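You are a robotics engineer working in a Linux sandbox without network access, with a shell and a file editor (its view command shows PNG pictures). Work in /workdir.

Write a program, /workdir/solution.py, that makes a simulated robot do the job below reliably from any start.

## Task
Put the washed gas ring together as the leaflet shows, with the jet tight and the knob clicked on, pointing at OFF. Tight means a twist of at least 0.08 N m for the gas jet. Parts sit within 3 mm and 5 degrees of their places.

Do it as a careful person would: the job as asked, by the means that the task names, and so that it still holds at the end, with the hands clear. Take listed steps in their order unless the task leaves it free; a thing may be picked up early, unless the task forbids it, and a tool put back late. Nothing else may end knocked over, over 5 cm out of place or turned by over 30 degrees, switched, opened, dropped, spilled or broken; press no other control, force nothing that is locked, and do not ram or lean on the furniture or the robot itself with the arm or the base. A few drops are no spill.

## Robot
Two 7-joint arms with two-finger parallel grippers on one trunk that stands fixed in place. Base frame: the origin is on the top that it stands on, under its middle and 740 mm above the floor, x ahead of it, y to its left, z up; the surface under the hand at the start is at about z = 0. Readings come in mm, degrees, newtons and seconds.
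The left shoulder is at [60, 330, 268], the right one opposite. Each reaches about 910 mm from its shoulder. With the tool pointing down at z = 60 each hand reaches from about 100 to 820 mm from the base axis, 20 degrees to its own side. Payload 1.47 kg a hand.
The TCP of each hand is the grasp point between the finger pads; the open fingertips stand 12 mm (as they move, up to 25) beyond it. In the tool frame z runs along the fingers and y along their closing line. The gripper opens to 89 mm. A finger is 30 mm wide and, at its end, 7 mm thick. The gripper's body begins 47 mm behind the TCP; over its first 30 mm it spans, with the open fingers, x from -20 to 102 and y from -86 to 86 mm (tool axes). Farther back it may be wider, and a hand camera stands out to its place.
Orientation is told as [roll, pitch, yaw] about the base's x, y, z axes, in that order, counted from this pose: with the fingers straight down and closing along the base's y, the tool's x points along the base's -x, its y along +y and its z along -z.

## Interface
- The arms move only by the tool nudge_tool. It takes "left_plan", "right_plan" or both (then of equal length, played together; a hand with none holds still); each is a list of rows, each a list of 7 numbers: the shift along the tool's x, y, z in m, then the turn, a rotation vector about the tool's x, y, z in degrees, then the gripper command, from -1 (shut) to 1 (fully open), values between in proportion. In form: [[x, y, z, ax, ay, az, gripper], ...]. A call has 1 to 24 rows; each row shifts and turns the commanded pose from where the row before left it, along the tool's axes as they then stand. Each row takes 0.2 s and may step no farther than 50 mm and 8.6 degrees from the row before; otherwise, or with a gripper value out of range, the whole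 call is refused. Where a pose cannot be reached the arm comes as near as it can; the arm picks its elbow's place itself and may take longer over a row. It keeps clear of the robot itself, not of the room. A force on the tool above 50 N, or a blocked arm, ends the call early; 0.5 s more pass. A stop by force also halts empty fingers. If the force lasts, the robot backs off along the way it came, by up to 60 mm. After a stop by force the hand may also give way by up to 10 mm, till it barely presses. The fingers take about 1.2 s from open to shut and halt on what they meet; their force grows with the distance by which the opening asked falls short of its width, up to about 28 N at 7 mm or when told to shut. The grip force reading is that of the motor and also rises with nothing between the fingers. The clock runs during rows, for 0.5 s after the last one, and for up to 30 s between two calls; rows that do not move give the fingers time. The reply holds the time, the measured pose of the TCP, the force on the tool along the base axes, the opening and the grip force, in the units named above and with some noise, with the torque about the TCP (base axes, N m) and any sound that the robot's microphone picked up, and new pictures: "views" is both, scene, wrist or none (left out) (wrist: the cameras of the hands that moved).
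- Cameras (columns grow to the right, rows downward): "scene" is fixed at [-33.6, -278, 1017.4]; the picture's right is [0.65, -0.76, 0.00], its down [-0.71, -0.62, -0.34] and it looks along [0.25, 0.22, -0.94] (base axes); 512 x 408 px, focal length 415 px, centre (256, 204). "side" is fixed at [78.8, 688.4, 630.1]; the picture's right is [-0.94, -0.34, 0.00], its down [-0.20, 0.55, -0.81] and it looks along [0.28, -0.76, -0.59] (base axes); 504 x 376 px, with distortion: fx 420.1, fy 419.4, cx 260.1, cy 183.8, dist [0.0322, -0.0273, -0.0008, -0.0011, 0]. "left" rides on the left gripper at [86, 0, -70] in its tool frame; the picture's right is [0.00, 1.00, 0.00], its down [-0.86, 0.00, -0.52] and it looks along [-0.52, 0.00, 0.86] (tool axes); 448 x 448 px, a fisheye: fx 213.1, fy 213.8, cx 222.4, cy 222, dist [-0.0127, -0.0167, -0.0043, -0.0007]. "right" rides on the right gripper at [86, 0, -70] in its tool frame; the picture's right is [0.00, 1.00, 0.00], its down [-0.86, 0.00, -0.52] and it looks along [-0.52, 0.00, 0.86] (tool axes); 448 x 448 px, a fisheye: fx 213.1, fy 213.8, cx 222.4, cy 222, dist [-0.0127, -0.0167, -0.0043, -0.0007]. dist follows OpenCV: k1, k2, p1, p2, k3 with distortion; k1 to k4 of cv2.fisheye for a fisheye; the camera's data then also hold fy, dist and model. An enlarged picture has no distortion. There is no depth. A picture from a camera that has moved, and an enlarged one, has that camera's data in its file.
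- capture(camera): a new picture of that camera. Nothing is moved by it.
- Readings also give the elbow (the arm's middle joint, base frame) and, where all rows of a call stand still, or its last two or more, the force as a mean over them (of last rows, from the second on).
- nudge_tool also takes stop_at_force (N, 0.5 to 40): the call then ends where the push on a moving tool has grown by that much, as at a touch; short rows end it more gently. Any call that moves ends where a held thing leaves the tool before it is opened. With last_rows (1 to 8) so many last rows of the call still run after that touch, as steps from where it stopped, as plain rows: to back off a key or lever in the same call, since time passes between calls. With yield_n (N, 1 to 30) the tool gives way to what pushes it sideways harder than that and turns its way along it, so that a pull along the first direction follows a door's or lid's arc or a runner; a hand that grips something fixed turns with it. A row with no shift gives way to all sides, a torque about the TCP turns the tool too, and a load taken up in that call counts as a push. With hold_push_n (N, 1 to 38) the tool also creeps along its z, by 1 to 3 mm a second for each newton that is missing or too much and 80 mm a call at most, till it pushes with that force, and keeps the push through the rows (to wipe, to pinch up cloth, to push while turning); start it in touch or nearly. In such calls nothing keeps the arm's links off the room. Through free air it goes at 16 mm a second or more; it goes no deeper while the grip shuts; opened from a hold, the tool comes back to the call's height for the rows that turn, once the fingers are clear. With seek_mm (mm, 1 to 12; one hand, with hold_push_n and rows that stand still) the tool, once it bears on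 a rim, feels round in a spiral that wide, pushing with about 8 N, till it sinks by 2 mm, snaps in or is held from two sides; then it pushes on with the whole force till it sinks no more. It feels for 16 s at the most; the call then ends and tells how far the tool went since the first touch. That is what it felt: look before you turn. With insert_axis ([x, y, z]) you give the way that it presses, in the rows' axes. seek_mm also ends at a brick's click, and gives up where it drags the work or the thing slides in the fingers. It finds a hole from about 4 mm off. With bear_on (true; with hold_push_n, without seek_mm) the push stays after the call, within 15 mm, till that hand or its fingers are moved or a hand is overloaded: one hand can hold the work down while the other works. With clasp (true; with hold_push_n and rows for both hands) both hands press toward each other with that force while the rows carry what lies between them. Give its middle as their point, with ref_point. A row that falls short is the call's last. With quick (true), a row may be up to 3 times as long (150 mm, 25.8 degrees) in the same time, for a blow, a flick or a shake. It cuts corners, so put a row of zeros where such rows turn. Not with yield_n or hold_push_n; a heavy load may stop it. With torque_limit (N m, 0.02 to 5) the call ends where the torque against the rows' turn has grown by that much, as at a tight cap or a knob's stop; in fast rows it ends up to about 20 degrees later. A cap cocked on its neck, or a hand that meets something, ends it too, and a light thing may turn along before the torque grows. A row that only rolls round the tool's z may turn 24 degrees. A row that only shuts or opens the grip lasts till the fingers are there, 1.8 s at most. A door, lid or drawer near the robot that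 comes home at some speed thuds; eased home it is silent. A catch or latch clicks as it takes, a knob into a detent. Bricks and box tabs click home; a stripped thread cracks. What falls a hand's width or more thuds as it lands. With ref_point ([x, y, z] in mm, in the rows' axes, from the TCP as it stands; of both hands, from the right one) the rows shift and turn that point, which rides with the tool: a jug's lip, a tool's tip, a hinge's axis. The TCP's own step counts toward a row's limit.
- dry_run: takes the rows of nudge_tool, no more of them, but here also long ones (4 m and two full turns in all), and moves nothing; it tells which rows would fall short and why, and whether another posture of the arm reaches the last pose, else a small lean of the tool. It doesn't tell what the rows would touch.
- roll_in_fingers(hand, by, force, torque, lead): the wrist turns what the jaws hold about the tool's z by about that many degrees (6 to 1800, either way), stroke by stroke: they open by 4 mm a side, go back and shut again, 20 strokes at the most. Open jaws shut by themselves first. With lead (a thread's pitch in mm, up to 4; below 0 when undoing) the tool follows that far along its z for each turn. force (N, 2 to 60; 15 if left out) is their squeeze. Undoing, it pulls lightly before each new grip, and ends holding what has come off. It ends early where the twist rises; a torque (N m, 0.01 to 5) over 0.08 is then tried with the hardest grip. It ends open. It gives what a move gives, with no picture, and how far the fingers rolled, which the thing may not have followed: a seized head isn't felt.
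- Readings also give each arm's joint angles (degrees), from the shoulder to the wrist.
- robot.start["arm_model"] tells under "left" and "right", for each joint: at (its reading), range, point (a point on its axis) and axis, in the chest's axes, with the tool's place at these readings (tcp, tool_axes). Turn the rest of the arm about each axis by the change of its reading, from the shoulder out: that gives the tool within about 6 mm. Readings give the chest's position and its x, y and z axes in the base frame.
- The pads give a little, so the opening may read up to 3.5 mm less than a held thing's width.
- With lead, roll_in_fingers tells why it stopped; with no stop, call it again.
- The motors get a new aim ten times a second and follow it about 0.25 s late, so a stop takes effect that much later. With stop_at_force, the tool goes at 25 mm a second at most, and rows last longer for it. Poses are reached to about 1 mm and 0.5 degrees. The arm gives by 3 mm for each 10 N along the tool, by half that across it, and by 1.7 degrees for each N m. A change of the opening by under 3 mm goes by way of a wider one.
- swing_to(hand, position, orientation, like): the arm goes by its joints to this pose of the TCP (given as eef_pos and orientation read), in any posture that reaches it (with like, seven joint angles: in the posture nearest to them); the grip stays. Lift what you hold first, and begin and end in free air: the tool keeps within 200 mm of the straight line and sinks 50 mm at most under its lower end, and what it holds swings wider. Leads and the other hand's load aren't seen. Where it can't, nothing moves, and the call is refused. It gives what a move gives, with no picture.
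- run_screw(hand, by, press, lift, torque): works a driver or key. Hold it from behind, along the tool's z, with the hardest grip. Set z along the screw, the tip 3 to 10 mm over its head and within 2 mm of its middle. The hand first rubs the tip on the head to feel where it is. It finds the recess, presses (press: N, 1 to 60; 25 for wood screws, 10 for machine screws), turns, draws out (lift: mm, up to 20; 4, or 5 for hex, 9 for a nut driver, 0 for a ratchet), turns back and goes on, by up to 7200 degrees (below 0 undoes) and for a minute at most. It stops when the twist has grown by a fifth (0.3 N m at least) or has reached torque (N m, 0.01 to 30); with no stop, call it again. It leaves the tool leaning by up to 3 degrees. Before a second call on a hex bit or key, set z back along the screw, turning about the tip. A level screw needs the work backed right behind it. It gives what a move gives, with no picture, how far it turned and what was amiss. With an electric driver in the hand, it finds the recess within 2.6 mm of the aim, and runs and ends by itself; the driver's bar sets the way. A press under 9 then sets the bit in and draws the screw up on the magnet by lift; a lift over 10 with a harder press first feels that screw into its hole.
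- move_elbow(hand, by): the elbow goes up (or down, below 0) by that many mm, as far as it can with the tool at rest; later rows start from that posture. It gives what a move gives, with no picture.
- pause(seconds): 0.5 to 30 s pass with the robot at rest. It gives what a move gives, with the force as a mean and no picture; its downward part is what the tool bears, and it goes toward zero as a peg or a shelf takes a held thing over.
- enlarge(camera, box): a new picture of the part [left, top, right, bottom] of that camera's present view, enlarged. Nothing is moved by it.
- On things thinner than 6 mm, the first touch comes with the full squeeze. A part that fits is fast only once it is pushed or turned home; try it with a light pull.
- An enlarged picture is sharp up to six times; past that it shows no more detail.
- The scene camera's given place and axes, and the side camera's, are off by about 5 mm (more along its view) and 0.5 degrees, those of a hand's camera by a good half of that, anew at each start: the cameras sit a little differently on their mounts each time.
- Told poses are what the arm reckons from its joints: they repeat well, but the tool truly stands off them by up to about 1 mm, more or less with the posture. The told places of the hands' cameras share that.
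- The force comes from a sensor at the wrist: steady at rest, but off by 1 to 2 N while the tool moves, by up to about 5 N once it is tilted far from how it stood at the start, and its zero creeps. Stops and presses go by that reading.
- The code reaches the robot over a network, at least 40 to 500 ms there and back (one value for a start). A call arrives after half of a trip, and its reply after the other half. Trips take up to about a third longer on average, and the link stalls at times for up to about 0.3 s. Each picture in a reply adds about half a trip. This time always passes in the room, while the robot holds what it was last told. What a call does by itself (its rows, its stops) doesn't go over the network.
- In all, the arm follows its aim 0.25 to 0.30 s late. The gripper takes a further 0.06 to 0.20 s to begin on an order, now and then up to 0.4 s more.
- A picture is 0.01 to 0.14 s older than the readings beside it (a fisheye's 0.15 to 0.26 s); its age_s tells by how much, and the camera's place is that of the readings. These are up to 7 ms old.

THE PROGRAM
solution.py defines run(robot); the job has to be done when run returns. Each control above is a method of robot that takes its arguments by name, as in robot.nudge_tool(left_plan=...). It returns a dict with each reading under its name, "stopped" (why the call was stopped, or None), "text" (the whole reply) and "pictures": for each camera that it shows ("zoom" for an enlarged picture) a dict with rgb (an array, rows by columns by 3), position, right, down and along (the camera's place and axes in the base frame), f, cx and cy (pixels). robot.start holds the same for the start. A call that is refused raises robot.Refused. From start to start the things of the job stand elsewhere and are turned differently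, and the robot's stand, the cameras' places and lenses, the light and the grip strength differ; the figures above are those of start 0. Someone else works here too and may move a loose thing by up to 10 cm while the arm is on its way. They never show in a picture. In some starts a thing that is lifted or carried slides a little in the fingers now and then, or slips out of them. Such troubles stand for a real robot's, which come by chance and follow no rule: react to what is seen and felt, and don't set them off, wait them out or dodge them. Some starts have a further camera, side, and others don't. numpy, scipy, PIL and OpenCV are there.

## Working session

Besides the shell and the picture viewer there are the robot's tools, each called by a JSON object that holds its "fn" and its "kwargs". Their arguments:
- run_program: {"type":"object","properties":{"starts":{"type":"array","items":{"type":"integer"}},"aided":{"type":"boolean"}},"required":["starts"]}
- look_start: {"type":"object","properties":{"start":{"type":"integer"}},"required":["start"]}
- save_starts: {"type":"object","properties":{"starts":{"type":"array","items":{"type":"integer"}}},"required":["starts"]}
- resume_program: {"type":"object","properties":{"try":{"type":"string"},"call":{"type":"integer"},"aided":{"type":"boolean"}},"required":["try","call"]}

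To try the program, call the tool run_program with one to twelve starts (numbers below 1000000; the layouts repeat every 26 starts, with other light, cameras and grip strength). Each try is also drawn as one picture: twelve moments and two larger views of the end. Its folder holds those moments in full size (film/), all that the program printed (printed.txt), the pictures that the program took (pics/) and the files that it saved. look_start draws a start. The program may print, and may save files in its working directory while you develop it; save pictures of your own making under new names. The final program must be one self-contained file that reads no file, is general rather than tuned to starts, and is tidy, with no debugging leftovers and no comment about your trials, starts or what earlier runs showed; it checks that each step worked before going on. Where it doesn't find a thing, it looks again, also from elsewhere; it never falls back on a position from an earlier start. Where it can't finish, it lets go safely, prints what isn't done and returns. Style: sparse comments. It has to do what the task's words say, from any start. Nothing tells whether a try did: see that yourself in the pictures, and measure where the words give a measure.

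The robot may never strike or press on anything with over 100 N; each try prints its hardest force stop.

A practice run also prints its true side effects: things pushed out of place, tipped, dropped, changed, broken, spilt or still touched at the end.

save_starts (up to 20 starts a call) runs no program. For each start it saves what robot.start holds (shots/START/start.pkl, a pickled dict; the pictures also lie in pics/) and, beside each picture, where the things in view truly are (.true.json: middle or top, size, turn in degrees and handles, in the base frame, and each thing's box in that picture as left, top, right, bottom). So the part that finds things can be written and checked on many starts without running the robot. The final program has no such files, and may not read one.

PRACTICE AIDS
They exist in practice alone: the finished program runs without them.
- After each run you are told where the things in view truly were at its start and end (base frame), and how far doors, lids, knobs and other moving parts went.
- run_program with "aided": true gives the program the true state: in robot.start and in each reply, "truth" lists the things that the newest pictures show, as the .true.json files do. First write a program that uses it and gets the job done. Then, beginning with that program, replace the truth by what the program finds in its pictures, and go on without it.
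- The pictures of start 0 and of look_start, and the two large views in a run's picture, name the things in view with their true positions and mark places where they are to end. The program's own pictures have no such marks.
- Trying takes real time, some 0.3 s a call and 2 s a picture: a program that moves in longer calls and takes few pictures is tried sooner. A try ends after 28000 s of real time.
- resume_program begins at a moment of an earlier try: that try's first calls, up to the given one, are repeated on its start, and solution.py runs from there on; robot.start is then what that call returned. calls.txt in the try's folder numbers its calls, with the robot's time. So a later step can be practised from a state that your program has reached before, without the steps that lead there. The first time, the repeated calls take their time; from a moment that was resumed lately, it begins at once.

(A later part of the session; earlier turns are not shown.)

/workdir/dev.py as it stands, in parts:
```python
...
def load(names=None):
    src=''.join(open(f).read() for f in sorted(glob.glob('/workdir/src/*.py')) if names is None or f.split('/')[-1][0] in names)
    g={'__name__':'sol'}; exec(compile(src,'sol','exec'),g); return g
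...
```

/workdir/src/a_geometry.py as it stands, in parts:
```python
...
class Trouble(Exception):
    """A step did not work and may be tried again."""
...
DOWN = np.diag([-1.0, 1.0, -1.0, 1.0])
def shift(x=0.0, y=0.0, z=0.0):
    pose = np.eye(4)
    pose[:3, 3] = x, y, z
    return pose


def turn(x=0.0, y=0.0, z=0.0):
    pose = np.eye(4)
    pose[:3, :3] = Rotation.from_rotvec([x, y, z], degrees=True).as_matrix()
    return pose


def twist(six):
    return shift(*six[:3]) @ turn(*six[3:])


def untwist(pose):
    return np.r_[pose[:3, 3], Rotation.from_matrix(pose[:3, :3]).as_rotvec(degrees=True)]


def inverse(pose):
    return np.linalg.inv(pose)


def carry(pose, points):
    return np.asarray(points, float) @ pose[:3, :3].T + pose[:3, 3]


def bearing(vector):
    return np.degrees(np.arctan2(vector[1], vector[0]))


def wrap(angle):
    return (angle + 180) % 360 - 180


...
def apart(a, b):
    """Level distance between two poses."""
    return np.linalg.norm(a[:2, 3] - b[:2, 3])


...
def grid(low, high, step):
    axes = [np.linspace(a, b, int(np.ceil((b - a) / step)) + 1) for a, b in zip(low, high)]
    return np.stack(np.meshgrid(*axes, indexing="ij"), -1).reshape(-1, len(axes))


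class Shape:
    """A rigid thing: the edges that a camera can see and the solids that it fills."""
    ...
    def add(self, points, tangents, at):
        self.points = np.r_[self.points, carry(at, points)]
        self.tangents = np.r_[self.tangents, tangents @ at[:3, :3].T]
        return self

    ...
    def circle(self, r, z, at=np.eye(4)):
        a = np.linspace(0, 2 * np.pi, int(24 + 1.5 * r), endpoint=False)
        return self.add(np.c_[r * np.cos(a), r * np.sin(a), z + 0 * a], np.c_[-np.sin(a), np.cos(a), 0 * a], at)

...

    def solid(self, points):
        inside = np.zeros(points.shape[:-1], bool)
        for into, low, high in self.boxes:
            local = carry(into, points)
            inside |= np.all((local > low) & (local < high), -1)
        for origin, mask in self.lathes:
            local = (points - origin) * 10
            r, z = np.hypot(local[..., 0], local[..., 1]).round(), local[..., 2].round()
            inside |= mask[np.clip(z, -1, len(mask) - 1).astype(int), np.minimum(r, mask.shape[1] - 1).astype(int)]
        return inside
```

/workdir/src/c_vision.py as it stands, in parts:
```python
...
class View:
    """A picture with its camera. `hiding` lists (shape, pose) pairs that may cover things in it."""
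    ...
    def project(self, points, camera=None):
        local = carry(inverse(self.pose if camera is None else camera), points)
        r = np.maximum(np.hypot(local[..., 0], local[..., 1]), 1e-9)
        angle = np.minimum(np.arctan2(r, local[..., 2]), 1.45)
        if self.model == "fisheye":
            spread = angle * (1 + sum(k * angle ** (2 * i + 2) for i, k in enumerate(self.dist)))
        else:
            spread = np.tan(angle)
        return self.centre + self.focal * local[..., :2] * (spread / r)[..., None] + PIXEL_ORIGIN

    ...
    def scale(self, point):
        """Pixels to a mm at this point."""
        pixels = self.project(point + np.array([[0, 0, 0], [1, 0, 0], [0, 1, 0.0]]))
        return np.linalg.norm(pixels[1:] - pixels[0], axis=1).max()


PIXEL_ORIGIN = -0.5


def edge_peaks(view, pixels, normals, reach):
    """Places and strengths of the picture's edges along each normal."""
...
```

```bash
cd /workdir; python3 - <<'EOF'
s=open('src/a_geometry.py').read()
s=s.replace('''    def solid(self, points):''','''    def join(self, other, at):
        self.boxes += [(into @ inverse(at), low, high) for into, low, high in other.boxes]
        return self.add(other.points, other.tangents, at)

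    def solid(self, points):''')
open('src/a_geometry.py','w').write(s)
s=open('src/c_vision.py').read()
s=s.replace("[..., None] + PIXEL_ORIGIN","[..., None] - 0.5").replace("PIXEL_ORIGIN = -0.5\n\n\n","")
s+='''

def likeness(rgb, colour):
    """How well pixels go with a colour's name, from 0 to 1."""
    def over(value, limit, softness):
        return 0.5 + 0.5 * np.tanh((value - limit) / softness)

    r, g, b = np.moveaxis(np.log(rgb + 4), -1, 0)
    red, blue = r - g, b - g
    if colour == "brass":
        return over(-blue, 0.48, 0.1) * over(-red, -0.6, 0.1)
    if colour == "red":
        return over(red + blue, 0.3, 0.1) * over(red, 0.35, 0.1)
    if colour == "blue":
        return over(blue - red, 0.3, 0.1)
    if colour == "wood":
        return over(red - blue, 0.2, 0.05) * over(blue, -0.58, 0.05) * over(-red - blue, -0.25, 0.05)
    grey = over(blue - red, -0.28, 0.08) * over(red - blue, -0.25, 0.08)
    if colour == "black":
        return grey * over(-g, -np.log(105), 0.25)
    return grey * over(g, np.log(58), 0.2)


def find(view, part, centre, radius, z=0.0, turns=None, most=3):
    """Likely poses of an upright part that stands at height z near the centre, best first, with their scores."""
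    size = np.abs(part.outline.points[:, :2]).max() * 1.45
    cell = max(size / 70, 0.7 / view.scale(np.r_[centre[:2], z]), radius / 350, 0.4)
    half, inner = int((radius + size) / cell), int(size / cell) + 1
    steps = np.arange(-half, half + 1) * cell
    x, y = np.meshgrid(centre[0] + steps, centre[1] + steps)
    pixels = view.project(np.dstack([x, y, np.full_like(x, z + part.top)])).astype(np.float32)
    blur = 0.4 * cell * view.scale(np.r_[centre[:2], z])
    source = cv2.GaussianBlur(view.rgb, (0, 0), blur) if blur > 0.5 else view.rgb
    flat = cv2.remap(source, pixels, None, cv2.INTER_LINEAR, borderMode=cv2.BORDER_REPLICATE)
    framed = view.framed(pixels).astype(np.float32)
    logs = np.log(flat + 20)
    gx, gy = cv2.Sobel(logs, -1, 1, 0) / 8, cv2.Sobel(logs, -1, 0, 1) / 8
    power = (gx ** 2 + gy ** 2).sum(-1) + 0.04 ** 2
    fields = [(gx ** 2 - gy ** 2).sum(-1) / power, 2 * (gx * gy).sum(-1) / power, likeness(flat, part.colour)]
    fields = [field.astype(np.float32) * framed for field in fields]

    def sweep(field, points, weights):
        kernel = np.zeros((2 * inner + 1,) * 2, np.float32)
        at = np.round(points[:, :2] / cell).astype(int) + inner
        np.add.at(kernel, (at[:, 1], at[:, 0]), weights / len(points))
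        return cv2.filter2D(field, -1, kernel, borderType=cv2.BORDER_CONSTANT)

    near = np.hypot(x - centre[0], y - centre[1]) <= radius
    found = []
    for yaw in part.turns if turns is None else turns:
        rim, tangents = carry(turn(z=yaw), part.outline.points), carry(turn(z=yaw), part.outline.tangents)
        twice = 2 * np.arctan2(tangents[:, 1], tangents[:, 0])
        edges = sweep(fields[0], rim, -np.cos(twice)) + sweep(fields[1], rim, -np.sin(twice))
        score = np.maximum(edges, 0) * sweep(fields[2], carry(turn(z=yaw), part.face), 1.0) * near
        for _ in range(most):
            row, column = np.unravel_index(score.argmax(), score.shape)
            found.append((score[row, column], shift(x[row, column], y[row, column], z) @ turn(z=yaw)))
            cv2.circle(score, (int(column), int(row)), inner // 3 + 2, 0, -1)
    best = []
    for score, pose in sorted(found, key=lambda item: -item[0]):
        if score > 0.08 and all(apart(pose, other) > size / 4 or pose[:2, 0] @ other[:2, 0] < 0 for _, other in best):
            best.append((score, pose))
    return best[:most]


def calibrate(fits, body):
    """The hand camera's true place against its told one, and the body's pose, from views all round the body."""
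    matches = [match for found in fits for match in found.matches]
    leeway = np.r_[[3, 3, 3, 0.4, 0.4, 0.4], [50, 50, 0.4, 0.1, 0.1, 10], [0.2, 0.2, 0.2, 0.03, 0.03, 0.03] * len(matches)]

    def misses(x):
        pose, out = body @ twist(x[6:12]), [x / leeway]
        for m, own in zip(matches, x[12:].reshape(-1, 6)):
            pixels = m.view.project(carry(pose, m.points), m.view.told @ twist(x[:6] + own))
            miss = ((pixels * m.normals).sum(1) - m.targets) * np.sqrt(m.weights)
            out.append(miss / (1 + miss ** 2) ** 0.25)
        return np.concatenate(out)

    x = least_squares(misses, np.zeros(len(leeway)), method="lm").x
    return twist(x[:6]), body @ twist(x[6:12])
'''
open('src/c_vision.py','w').write(s)
EOF
cat > src/d_arm.py <<'EOF'


# ---------------------------------------------------------------- the arms

FULL_OPENING = 89.0
TRAVEL_HEIGHT = 215.0


def tip_depth(opening):
    """How far the fingertips stand beyond the TCP."""
    return np.sqrt(55 ** 2 - ((opening - 18) / 2) ** 2) - 30


def hand_shape(opening, with_camera=False):
    hand, half, tip = Shape("hand"), opening / 2, tip_depth(opening)
    for side in (np.eye(4), turn(z=180)):
        hand.box((-15.5, half, tip - 40), (15.5, half + 6.5, tip), side)
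        hand.box((-9, half, tip - 40), (9, half + 13, tip - 8), side)
        hand.box((-15, half, -50), (15, half + 22, tip - 38), side)
        hand.box((-14, half, -80), (14, 54 + 0.38 * opening, tip - 52), side)
    hand.box((-28, -52, -85), (28, 52, -47)).box((-38, -52, -260), (38, 52, -85))
    if with_camera:
        hand.box((-57, -18, -260), (0, 18, -84)).box((0, -20, -260), (112, 20, -66))
    return hand


def clearance(hand, tool, points):
    """The least distance between the hand and the points; below 0 inside it."""
    local = carry(inverse(tool), points)
    local = local[np.all(np.abs(local[:, :2]) < 160, 1)]
    least = 50.0
    for into, low, high in hand.boxes:
        beyond = np.abs(carry(into, local) - (low + high) / 2) - (high - low) / 2
        distance = np.linalg.norm(np.maximum(beyond, 0), axis=1) + np.minimum(beyond.max(1), 0)
        least = distance.min(initial=least)
    return least


def enlarged(robot, camera, whole, points):
    """The enlarged picture of a camera that takes in the points; `whole` is that camera's full view."""
    pixels = whole.project(points)
    low, high = pixels.min(0), pixels.max(0)
    if whole.model == "fisheye":
        low, high = np.clip(low, 65, 380), np.clip(high, 65, 380)
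    half = np.maximum((high - low) / 2, whole.size / 12)
    middle = np.clip((low + high) / 2, half, whole.size - half)
    box = np.r_[np.maximum(middle - half, 0), np.minimum(middle + half, whole.size)]
    return robot.enlarge(camera=camera, box=[int(v) for v in box])["pictures"]["zoom"]


class Arm:
    def __init__(self, robot, side, readings):
        self.robot, self.side, self.readings = robot, side, readings
        model = robot.start["arm_model"][side]
        chest = np.array(robot.start["chest axes"]).T
        self.shoulder = np.array(robot.start["chest position"]) + chest @ model["point"][0]
        self.wrist_sense = np.sign(np.dot(model["axis"][6], model["tool_axes"][2]))
        self.camera = View(robot.start["pictures"][side])
        self.lenses = [untwist(inverse(self.pose) @ self.camera.told)]
        self.mount = np.eye(4)
        self.asked = FULL_OPENING

    def read(self, name):
        return np.array(self.readings[f"{self.side}_{name}"], float)

    @property
    def pose(self):
        pose = shift(*self.read("eef_pos"))
        pose[:3, :3] = Rotation.from_euler("xyz", self.read("orientation"), degrees=True).as_matrix()
        return pose @ DOWN

    @property
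    def width(self):
        return float(self.read("grip_width"))

    def polar(self, pose):
        """Radius, heading and height about the arm's base, then wrist turn (0 to 360), pitch and roll."""
        out = pose[:3, 3] - self.shoulder
        roll, pitch, yaw = Rotation.from_matrix((pose @ DOWN)[:3, :3]).as_euler("xyz", degrees=True)
        return np.array([np.hypot(*out[:2]), bearing(out), pose[2, 3], (yaw - bearing(out)) % 360, pitch, roll])

    def unpolar(self, values):
        radius, heading, z, wrist, pitch, roll = values
        place = shift(*self.shoulder[:2], z) @ turn(z=heading) @ shift(radius)
        return place @ turn(z=wrist) @ turn(y=pitch) @ turn(x=roll) @ DOWN

    def strain(self, pose):
        """A rough cost of holding this pose; infinite where the arm surely can't."""
        span = np.linalg.norm(carry(pose, [0, 0, -247]) - self.shoulder)
        wound = abs(self.polar(pose)[3] - 180)
        if not 185 < span < 715 or wound > 172:
            return np.inf
        return max(0, 250 - span) / 20 + max(0, span - 640) / 20 + max(0, wound - 140) / 10

    def route(self, goal, height=TRAVEL_HEIGHT, start=None):
        """Poses that lead up, round the arm's base with the wrist within its range, and down to the goal."""
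        here, there = self.polar(self.pose if start is None else start), self.polar(goal)
        if start is None:
            joint = 180 - self.wrist_sense * self.read("joint angles")[6]
            here[3] = joint + wrap(here[3] - joint)
        if np.all(np.abs(there - here)[[0, 1, 3]] < (25, 4, 12)):
            return [goal]
        ends = [np.r_[end[:2], max(end[2], height), end[3:]] for end in (here, there)]
        lifts = [np.r_[end[:2], min(end[2] + 50, top[2]), end[3:]] for end, top in zip((here, there), ends)]
        for end in ends:
            end[0] = max(end[0], 200)
        n = int(np.ceil(np.max(np.abs(ends[1] - ends[0])[[1, 3]] / (25, 60)) + 1e-6))
        way = [lifts[0], *(ends[0] + (ends[1] - ends[0]) * k / n for k in range(n + 1)), lifts[1]]
        return [*map(self.unpolar, way), goal]

    def rows(self, poses, step=45.0, angle=8.0):
        rows, here = [], self.pose
        command = float(np.clip(2 * self.asked / FULL_OPENING - 1, -1, 1))
        for goal in poses:
            change = untwist(inverse(here) @ goal)
            n = int(np.ceil(max(np.linalg.norm(change[:3]) / step, np.linalg.norm(change[3:]) / angle, 1e-6)))
            for k in range(n):
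                along = carry(turn(*-change[3:] * k / n), change[:3] / n)
                rows.append([*map(float, along / 1000), *map(float, change[3:] / n), command])
            here = goal
        return rows

    def can_follow(self, poses):
        reply = self.robot.dry_run(**{f"{self.side}_plan": self.rows(poses, 1e4, 1e4)[:24]})
        return "short" not in reply["text"]

    def note(self, reply):
        self.readings.update(reply)
        return reply["stopped"]

    def play(self, rows, **options):
        """Runs the rows and tells why they were stopped, if they were."""
        for first in range(0, len(rows), 24):
            stopped = self.note(self.robot.nudge_tool(**{f"{self.side}_plan": rows[first:first + 24]}, **options))
            if stopped:
                return stopped
        return None

    def still(self, count=1):
        return self.rows([self.pose]) * count

    def follow(self, poses, step=45.0):
        stopped = self.play(self.rows(poses, step) + self.still())
        miss = untwist(inverse(self.pose) @ poses[-1])
        if stopped or np.linalg.norm(miss[:3]) > 6 or np.linalg.norm(miss[3:]) > 4:
            raise Trouble(f"the {self.side} arm did not arrive ({stopped or 'out of reach'})")

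    def travel(self, goal, height=TRAVEL_HEIGHT):
        self.follow(self.route(goal, height))

    def settle(self, goal, point=(0, 0, 0), tolerance=0.3):
        """Works off the joints' slack till a point of the tool is where the goal puts it."""
        for _ in range(5):
            miss = carry(goal, point) - carry(self.pose, point)
            if np.linalg.norm(miss * (1, 1, 0.4)) < tolerance:
                return
            self.play(self.rows([shift(*0.7 * miss) @ self.pose]) + self.still())

    def feel(self, goal, force, step=4.0):
        """Goes to the goal slowly and tells whether it touched something on the way."""
        return self.play(self.rows([goal], step), stop_at_force=force)

    def rise(self, by, step=45.0):
        return self.play(self.rows([shift(z=by) @ self.pose], step))

    def grip(self, opening):
        self.asked = float(np.clip(opening, 0, FULL_OPENING))
        self.play(self.still())

    def look(self, points, hiding=()):
        """An enlarged view of the points from the hand's camera."""
        self.camera.pose = self.pose @ twist(np.median(self.lenses, 0)) @ self.mount
        view = View(enlarged(self.robot, self.side, self.camera, points), self.mount, hiding)
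        self.lenses.append(untwist(inverse(self.pose) @ view.told))
        view.tool = view.told @ inverse(twist(np.median(self.lenses, 0)))
        view.hiding.append((hand_shape(self.width), view.tool))
        return view

    def glance(self):
        """The hand camera's whole view."""
        picture = self.robot.capture(camera=self.side)["pictures"][self.side]
        return View(picture, self.mount, [(hand_shape(self.width), self.pose)])

    def park(self):
        heading = 95 * np.sign(self.shoulder[1])
        self.travel(self.unpolar([390, heading, 340, np.clip(self.wound(), 40, 320), 0, 0]), 320)

    def wound(self):
        return 180 - self.wrist_sense * self.read("joint angles")[6]
EOF
cat > t_survey.py <<'EOF'


def run(robot):
    import pickle
    readings = dict(robot.start)
    arms = [Arm(robot, s, readings) for s in ("left", "right")]
    for a in arms:
        a.park()
    pics = [robot.capture(camera="scene")["pictures"]["scene"]]
    whole = View(pics[0])
    c = find(whole, BODY, (400, 0), 500)
    print([(round(float(s), 2), untwist(p).round()) for s, p in c])
    body = c[0][1]
    for x in (-250, 40):
        for y in (-265, 0, 265):
            box = grid([x - 165, y - 155, 0], [x + 165, y + 155, 0], 400)
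            pics.append(enlarged(robot, "scene", whole, box + body[:3, 3]))
    pickle.dump(pics, open("survey.pkl", "wb"))
    arm = arms[1]
    cal = []
    for k, w in enumerate((45, 135, 225, 315)):
        goal = arm.polar(shift(*body[:2, 3], 170) @ DOWN)
        goal[3] = w
        arm.travel(arm.unpolar(goal), 170)
        v = arm.look(carry(body, grid([-125, -90, 58], [90, 90, 58], 100)))
        cal.append(v)
    for dx, dy in ((-70, -60), (0, 80)):
        goal = arm.polar(shift(*body[:2, 3] + (dx, dy), 170) @ DOWN)
        goal[3] = 315
        arm.travel(arm.unpolar(goal), 170)
        cal.append(arm.look(carry(body, grid([-125, -90, 58], [90, 90, 58], 100))))
    pickle.dump([dict(rgb=v.rgb, told=v.told, focal=v.focal, centre=v.centre, tool=v.tool) for v in cal], open("cal.pkl", "wb"))
    print(np.round(arm.lenses, 2), arm.read("joint angles"))
EOF
cat src/[a-d]*.py t_survey.py > solution.py; python3 - <<'EOF'
import dev,pickle,time,layouts
G=dev.load('abc'); globals().update({k:v for k,v in G.items() if k!='__name__'})
for s in range(0,26,2):
    v=View(pickle.load(open(f'shots/{s}/start.pkl','rb'))['pictures']['scene']); t=time.time()
    c=find(v,BODY,(400,0),500); print(s,layouts.body(s),[(round(float(a),2),untwist(p)[[0,1,5]].round().tolist()) for a,p in c],round(time.time()-t,1))
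EOF
```

```text
0 [402.0, -75.0] [(0.63, [415.0, -71.0, 0.0]), (0.51, [371.0, -71.0, -180.0]), (0.25, [797.0, 41.0, 87.0])] 2.6
2 [402.0, -75.0] [(0.63, [412.0, -74.0, 0.0]), (0.55, [368.0, -76.0, -180.0]), (0.25, [459.0, -74.0, -177.0])] 2.4
4 [402.0, -75.0] [(0.63, [421.0, -65.0, 0.0]), (0.51, [374.0, -65.0, -180.0]), (0.21, [297.0, -65.0, -180.0])] 2.4
6 (402, -375) [(0.74, [412.0, -379.0, 0.0]), (0.56, [368.0, -377.0, -180.0]), (0.25, [491.0, -374.0, 3.0])] 2.5
8 [402.0, -175.0] [(0.62, [409.0, -168.0, 0.0]), (0.48, [365.0, -171.0, -180.0]), (0.24, [732.0, -297.0, 66.0])] 2.4
10 (402, -375) [(0.69, [406.0, -368.0, 0.0]), (0.54, [362.0, -365.0, -180.0]), (0.27, [450.0, -365.0, -177.0])] 2.4
12 [352.0, -25.0] [(0.66, [365.0, -15.0, 0.0]), (0.54, [321.0, -15.0, -180.0]), (0.25, [568.0, 44.0, -90.0])] 2.4
14 [352.0, -25.0] [(0.59, [362.0, -24.0, 0.0]), (0.5, [318.0, -26.0, -180.0]), (0.21, [406.0, -26.0, -180.0])] 2.4
16 [402.0, -175.0] [(0.54, [421.0, -165.0, 0.0]), (0.4, [376.0, -165.0, -180.0]), (0.27, [344.0, -165.0, 0.0])] 2.5
18 [352.0, -25.0] [(0.68, [359.0, -21.0, 0.0]), (0.54, [315.0, -24.0, -180.0]), (0.25, [232.0, -26.0, -180.0])] 2.6
20 (402, -175) [(0.68, [409.0, -162.0, 0.0]), (0.53, [365.0, -159.0, -180.0]), (0.24, [453.0, -162.0, -180.0])] 2.6
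22 [352.0, -25.0] [(0.65, [359.0, -26.0, 0.0]), (0.54, [315.0, -24.0, -180.0]), (0.24, [453.0, -21.0, 3.0])] 2.6
24 [402.0, -125.0] [(0.36, [412.0, -126.0, 0.0]), (0.29, [368.0, -126.0, -180.0]), (0.24, [632.0, -159.0, 141.0])] 2.6
```

```bash
cd /workdir && ls && cat src/a_geometry.py src/b_shapes.py
```

```text
base.py
dev.py
layouts.py
m.png
m0.png
m1.png
m2.png
m3.png
mont.py
mount0.pkl
pics
runs
shots
solution.py
src
start0
t1.py
t2.py
t3.py
t4.py
t5.py
t6.py
t_survey.py
"""Puts the gas ring together. Lengths are in mm and angles in degrees; poses are 4 x 4 matrices."""
import re
from collections import namedtuple

import cv2
import numpy as np
from scipy.ndimage import gaussian_filter1d, map_coordinates
from scipy.optimize import least_squares
from scipy.spatial.transform import Rotation


class Trouble(Exception):
    """A step did not work and may be tried again."""


# ---------------------------------------------------------------- geometry

DOWN = np.diag([-1.0, 1.0, -1.0, 1.0])


def shift(x=0.0, y=0.0, z=0.0):
    pose = np.eye(4)
    pose[:3, 3] = x, y, z
    return pose


def turn(x=0.0, y=0.0, z=0.0):
    pose = np.eye(4)
    pose[:3, :3] = Rotation.from_rotvec([x, y, z], degrees=True).as_matrix()
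    return pose


def twist(six):
    return shift(*six[:3]) @ turn(*six[3:])


def untwist(pose):
    return np.r_[pose[:3, 3], Rotation.from_matrix(pose[:3, :3]).as_rotvec(degrees=True)]


def inverse(pose):
    return np.linalg.inv(pose)


def carry(pose, points):
    return np.asarray(points, float) @ pose[:3, :3].T + pose[:3, 3]


def bearing(vector):
    return np.degrees(np.arctan2(vector[1], vector[0]))


def wrap(angle):
    return (angle + 180) % 360 - 180


def tilt(pose):
    return np.degrees(np.arccos(np.clip(pose[2, 2], -1, 1)))


def apart(a, b):
    """Level distance between two poses."""
    return np.linalg.norm(a[:2, 3] - b[:2, 3])


def level(pose, z=None):
    return shift(*pose[:2, 3], pose[2, 3] if z is None else z) @ turn(z=bearing(pose[:2, 0]))


def grid(low, high, step):
    axes = [np.linspace(a, b, int(np.ceil((b - a) / step)) + 1) for a, b in zip(low, high)]
    return np.stack(np.meshgrid(*axes, indexing="ij"), -1).reshape(-1, len(axes))


class Shape:
    """A rigid thing: the edges that a camera can see and the solids that it fills."""

    def __init__(self, name):
        self.name = name
        self.points = np.zeros((0, 3))
        self.tangents = np.zeros((0, 3))
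        self.boxes = []
        self.lathes = []

    def add(self, points, tangents, at):
        self.points = np.r_[self.points, carry(at, points)]
        self.tangents = np.r_[self.tangents, tangents @ at[:3, :3].T]
        return self

    def line(self, corners, at=np.eye(4), step=2.0, closed=True):
        corners = np.array(corners, float)
        for a, b in zip(corners if closed else corners[:-1], np.roll(corners, -1, 0)):
            length = np.linalg.norm(b - a)
            n = max(1, int(length / step))
            self.add(a + np.outer((np.arange(n) + 1) / (n + 1), b - a), np.tile((b - a) / length, (n, 1)), at)
        return self

    def rectangle(self, x0, x1, y0, y1, z, **options):
        return self.line([(x0, y0, z), (x1, y0, z), (x1, y1, z), (x0, y1, z)], **options)

    def circle(self, r, z, at=np.eye(4)):
        a = np.linspace(0, 2 * np.pi, int(24 + 1.5 * r), endpoint=False)
        return self.add(np.c_[r * np.cos(a), r * np.sin(a), z + 0 * a], np.c_[-np.sin(a), np.cos(a), 0 * a], at)

    def lathe(self, profile, at=np.eye(4), plain=()):
        """A solid of revolution; every corner of the (r, z) profile but the plain ones is an edge."""
        for i, (r, z) in enumerate(profile):
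            if r > 0 and i not in plain:
                self.circle(r, z, at)
        corners = np.round(np.array(profile) * 10).astype(np.int32)
        mask = np.zeros(corners.max(0)[::-1] + 2, np.uint8)
        self.lathes.append((at[:3, 3], cv2.fillPoly(mask, [corners], 1) > 0))
        return self

    def box(self, low, high, at=np.eye(4)):
        self.boxes.append((inverse(at), np.array(low, float), np.array(high, float)))
        return self

    def join(self, other, at):
        self.boxes += [(into @ inverse(at), low, high) for into, low, high in other.boxes]
        return self.add(other.points, other.tangents, at)

    def solid(self, points):
        inside = np.zeros(points.shape[:-1], bool)
        for into, low, high in self.boxes:
            local = carry(into, points)
            inside |= np.all((local > low) & (local < high), -1)
        for origin, mask in self.lathes:
            local = (points - origin) * 10
            r, z = np.hypot(local[..., 0], local[..., 1]).round(), local[..., 2].round()
            inside |= mask[np.clip(z, -1, len(mask) - 1).astype(int), np.minimum(r, mask.shape[1] - 1).astype(int)]
        return inside


# ---------------------------------------------------------------- the things

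class Part(Shape):
    """A shape with what it takes to spot it: a colour, and a face at height `top` with an outline."""

    def __init__(self, name, colour, top, turns=(0,)):
        super().__init__(name)
        self.colour, self.top, self.turns = colour, top, turns
        self.outline = Shape(name)
        self.face = np.zeros((0, 3))

    def round_face(self, inner, outer, *rims):
        points = grid([-outer] * 2, [outer] * 2, outer / 14)
        r = np.linalg.norm(points, axis=1)
        points = points[(r >= inner) & (r <= outer)]
        self.face = np.c_[points, np.full(len(points), self.top)]
        for r in rims:
            self.outline.circle(r, self.top)
        return self

    def square_face(self, x0, x1, y0, y1):
        self.face = grid([x0 + 2, y0 + 2, self.top], [x1 - 2, y1 - 2, self.top], (y1 - y0) / 12 + 2)
        self.outline.rectangle(x0, x1, y0, y1, self.top)
        return self


SOCKETS = [turn(z=a) @ shift(92, 0, 58) @ turn(z=180) for a in (45, -45, 135, -135)]
SPINDLE = shift(-112, 0, 58)
SLOTS = [shift(x, -20, 12) @ turn(z=90) for x in (-69, -23, 23, 69)]


def make_body():
    """Its origin lies on the table under the stud; x runs from the spindle to OFF."""
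    body = Part("gas ring body", "steel", 58, range(-180, 180, 3)).square_face(-142, 98, -102, 102)
    body.rectangle(-142, 98, -102, 102, 57.7, step=8).box((-141, -101, 0), (97, 101, 57))
    for at in SOCKETS:
        body.rectangle(-12.5, 12.5, -9.5, 9.5, 18, at=at, step=3).rectangle(-9.5, 9.5, -6.5, 6.5, 18, at=at)
        body.outline.rectangle(-9.5, 9.5, -6.5, 6.5, 18, at=at, step=1)
        body.box((-12.5, -9.5, 0), (12.5, 9.5, 18), at)
        for x, y in grid([-12.5, -9.5], [12.5, 9.5], 30):
            body.line([(x, y, 0), (x, y, 18)], at, 3, closed=False)
    body.lathe([(0, 58), (20, 58), (20, 62.5), (18.5, 64), (3, 64), (3, 72.7), (2, 74), (0, 74)], plain=(1, 4))
    body.lathe([(0, 0), (3.5, 0), (3.5, 13), (2.5, 14), (0, 14)], SPINDLE, plain=(1,))
    body.outline.circle(19.5, 63).circle(3, 72, shift(-112))
    strokes = [(-118.6, -107.3, y) for y in (24.5, 26.8, 29.2, 31.5, 36.5, 38.85)]
    strokes += [(-86.3, -77.5, y) for y in (2.1, 0.35, -5.7, -7.5)] + [(-117.1, -109, y) for y in (-24.05, -25.75)]
    for x0, x1, y in strokes:
        body.line([(x0, y, 58.2), (x1, y, 58.2)], closed=False)
    for x, y in ((-77.5, 2.1), (-77.5, -5.7), (-117.1, -24.05)):
        body.line([(x, y, 58.2), (x, y - 6.4, 58.2)], closed=False)
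    return body


def make_holder():
    holder = Part("draining holder", "blue", 12, range(-180, 180, 4)).square_face(-90, 90, -34, 34)
    holder.rectangle(-89.7, 89.7, -33.7, 33.7, 11.7, step=4).box((-89, -33, 0), (89, 33, 11.5))
    for at in SLOTS:
        holder.rectangle(-12.5, 12.5, -9.5, 9.5, 20, at=at).box((-12.5, -9.5, 0), (12.5, 9.5, 20), at)
    return holder


def make_support():
    """Its origin is the foot of its post; its arm points along x."""
    support = Part("pot support", "black", 70, range(-180, 180, 5)).square_face(-8, 54, -5, 5)
    side = [(-8, 0), (-8, 70), (54, 70), (54, 63), (8, 51), (8, 0)]
    for y in (-5, 5):
        support.line([(x, y, z) for x, z in side])
    for x, z in side[:4] + side[5:]:
        support.line([(x, -5, z), (x, 5, z)], step=0.8, closed=False)
    return support.box((-8, -5, 0), (8, 5, 70)).box((0, -5, 63), (54, 5, 70)).box((0, -5, 57), (30, 5, 70))


def make_knob():
    """Its white mark points along x."""
    knob = Part("gas knob", "red", 12).round_face(0, 15, 18).lathe([(0, 0), (18, 0), (18, 10.5), (16.5, 12), (0, 12)])
    knob.rectangle(3, 15, -1.3, 1.3, 25.2, step=0.5).rectangle(-16.8, 16.8, -5.6, 5.6, 23.8)
    for y in (-5.8, 5.8):
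        knob.line([(-15, y, 12), (15, y, 12)], closed=False)
    return knob.box((-16.8, -5.6, 10), (16.8, 5.6, 24))


BODY, HOLDER, SUPPORT, KNOB = make_body(), make_holder(), make_support(), make_knob()
DISH = Part("spill dish", "black", 19).round_face(30, 66, 69.4).lathe(
    [(20.5, 0), (64.5, 0), (69.4, 19), (65.8, 19), (61, 4), (20.5, 2.2)], plain=(0, 1))
JET = Part("gas jet", "brass", 15).round_face(0, 7, 8.7).lathe(
    [(0, 0), (8.8, 0), (8.6, 15), (4, 19), (0.9, 19), (0, 19)])
TUBE = Part("mixing tube", "steel", 30).round_face(10.8, 13.2, 14, 9.8).lathe(
    [(9.7, 0), (14, 0), (14, 29), (13, 30), (11, 30), (9.8, 28.8)], plain=(0,))
HEAD = Part("burner head", "steel", 13).round_face(24, 49, 51.8).lathe(
    [(9, 0), (20, 0), (20, 8), (51.8, 8), (51.8, 12.8), (38.5, 12.8), (38.5, 17.6), (37, 19), (35.3, 18.6),
     (35.1, 12.8), (20, 12.8), (20, 23), (19, 24), (9, 23.8)], plain=(0, 1, 2))
RING = Part("flame ring", "brass", 12).round_face(42, 50, 51.8, 39.5).lathe(
    [(39.1, 0.8), (52, 0.2), (51.8, 12), (40, 12), (39.1, 11)])
COVER = Part("ring cover", "black", 12).round_face(38, 52, 54, 35.5).lathe(
    [(35, 0), (38.5, 0), (38.5, 5.3), (54.1, 5.3), (54.1, 10.5), (52.5, 12.3), (36.6, 13), (35.1, 11.4)], plain=(1, 2))
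CROWN = Part("inner crown", "brass", 16).round_face(14.5, 23, 25, 12.5).lathe(
    [(12, 0), (25, 0.3), (25, 15.6), (24.5, 16), (13, 16), (12, 15)], plain=(0,))
CAP = Part("flame cap", "black", 13).round_face(0, 24, 26.8).lathe(
    [(0, 0), (11.5, 0), (11.5, 7.3), (26.9, 7.3), (26.6, 13.5), (0, 15)], plain=(1, 2))
```

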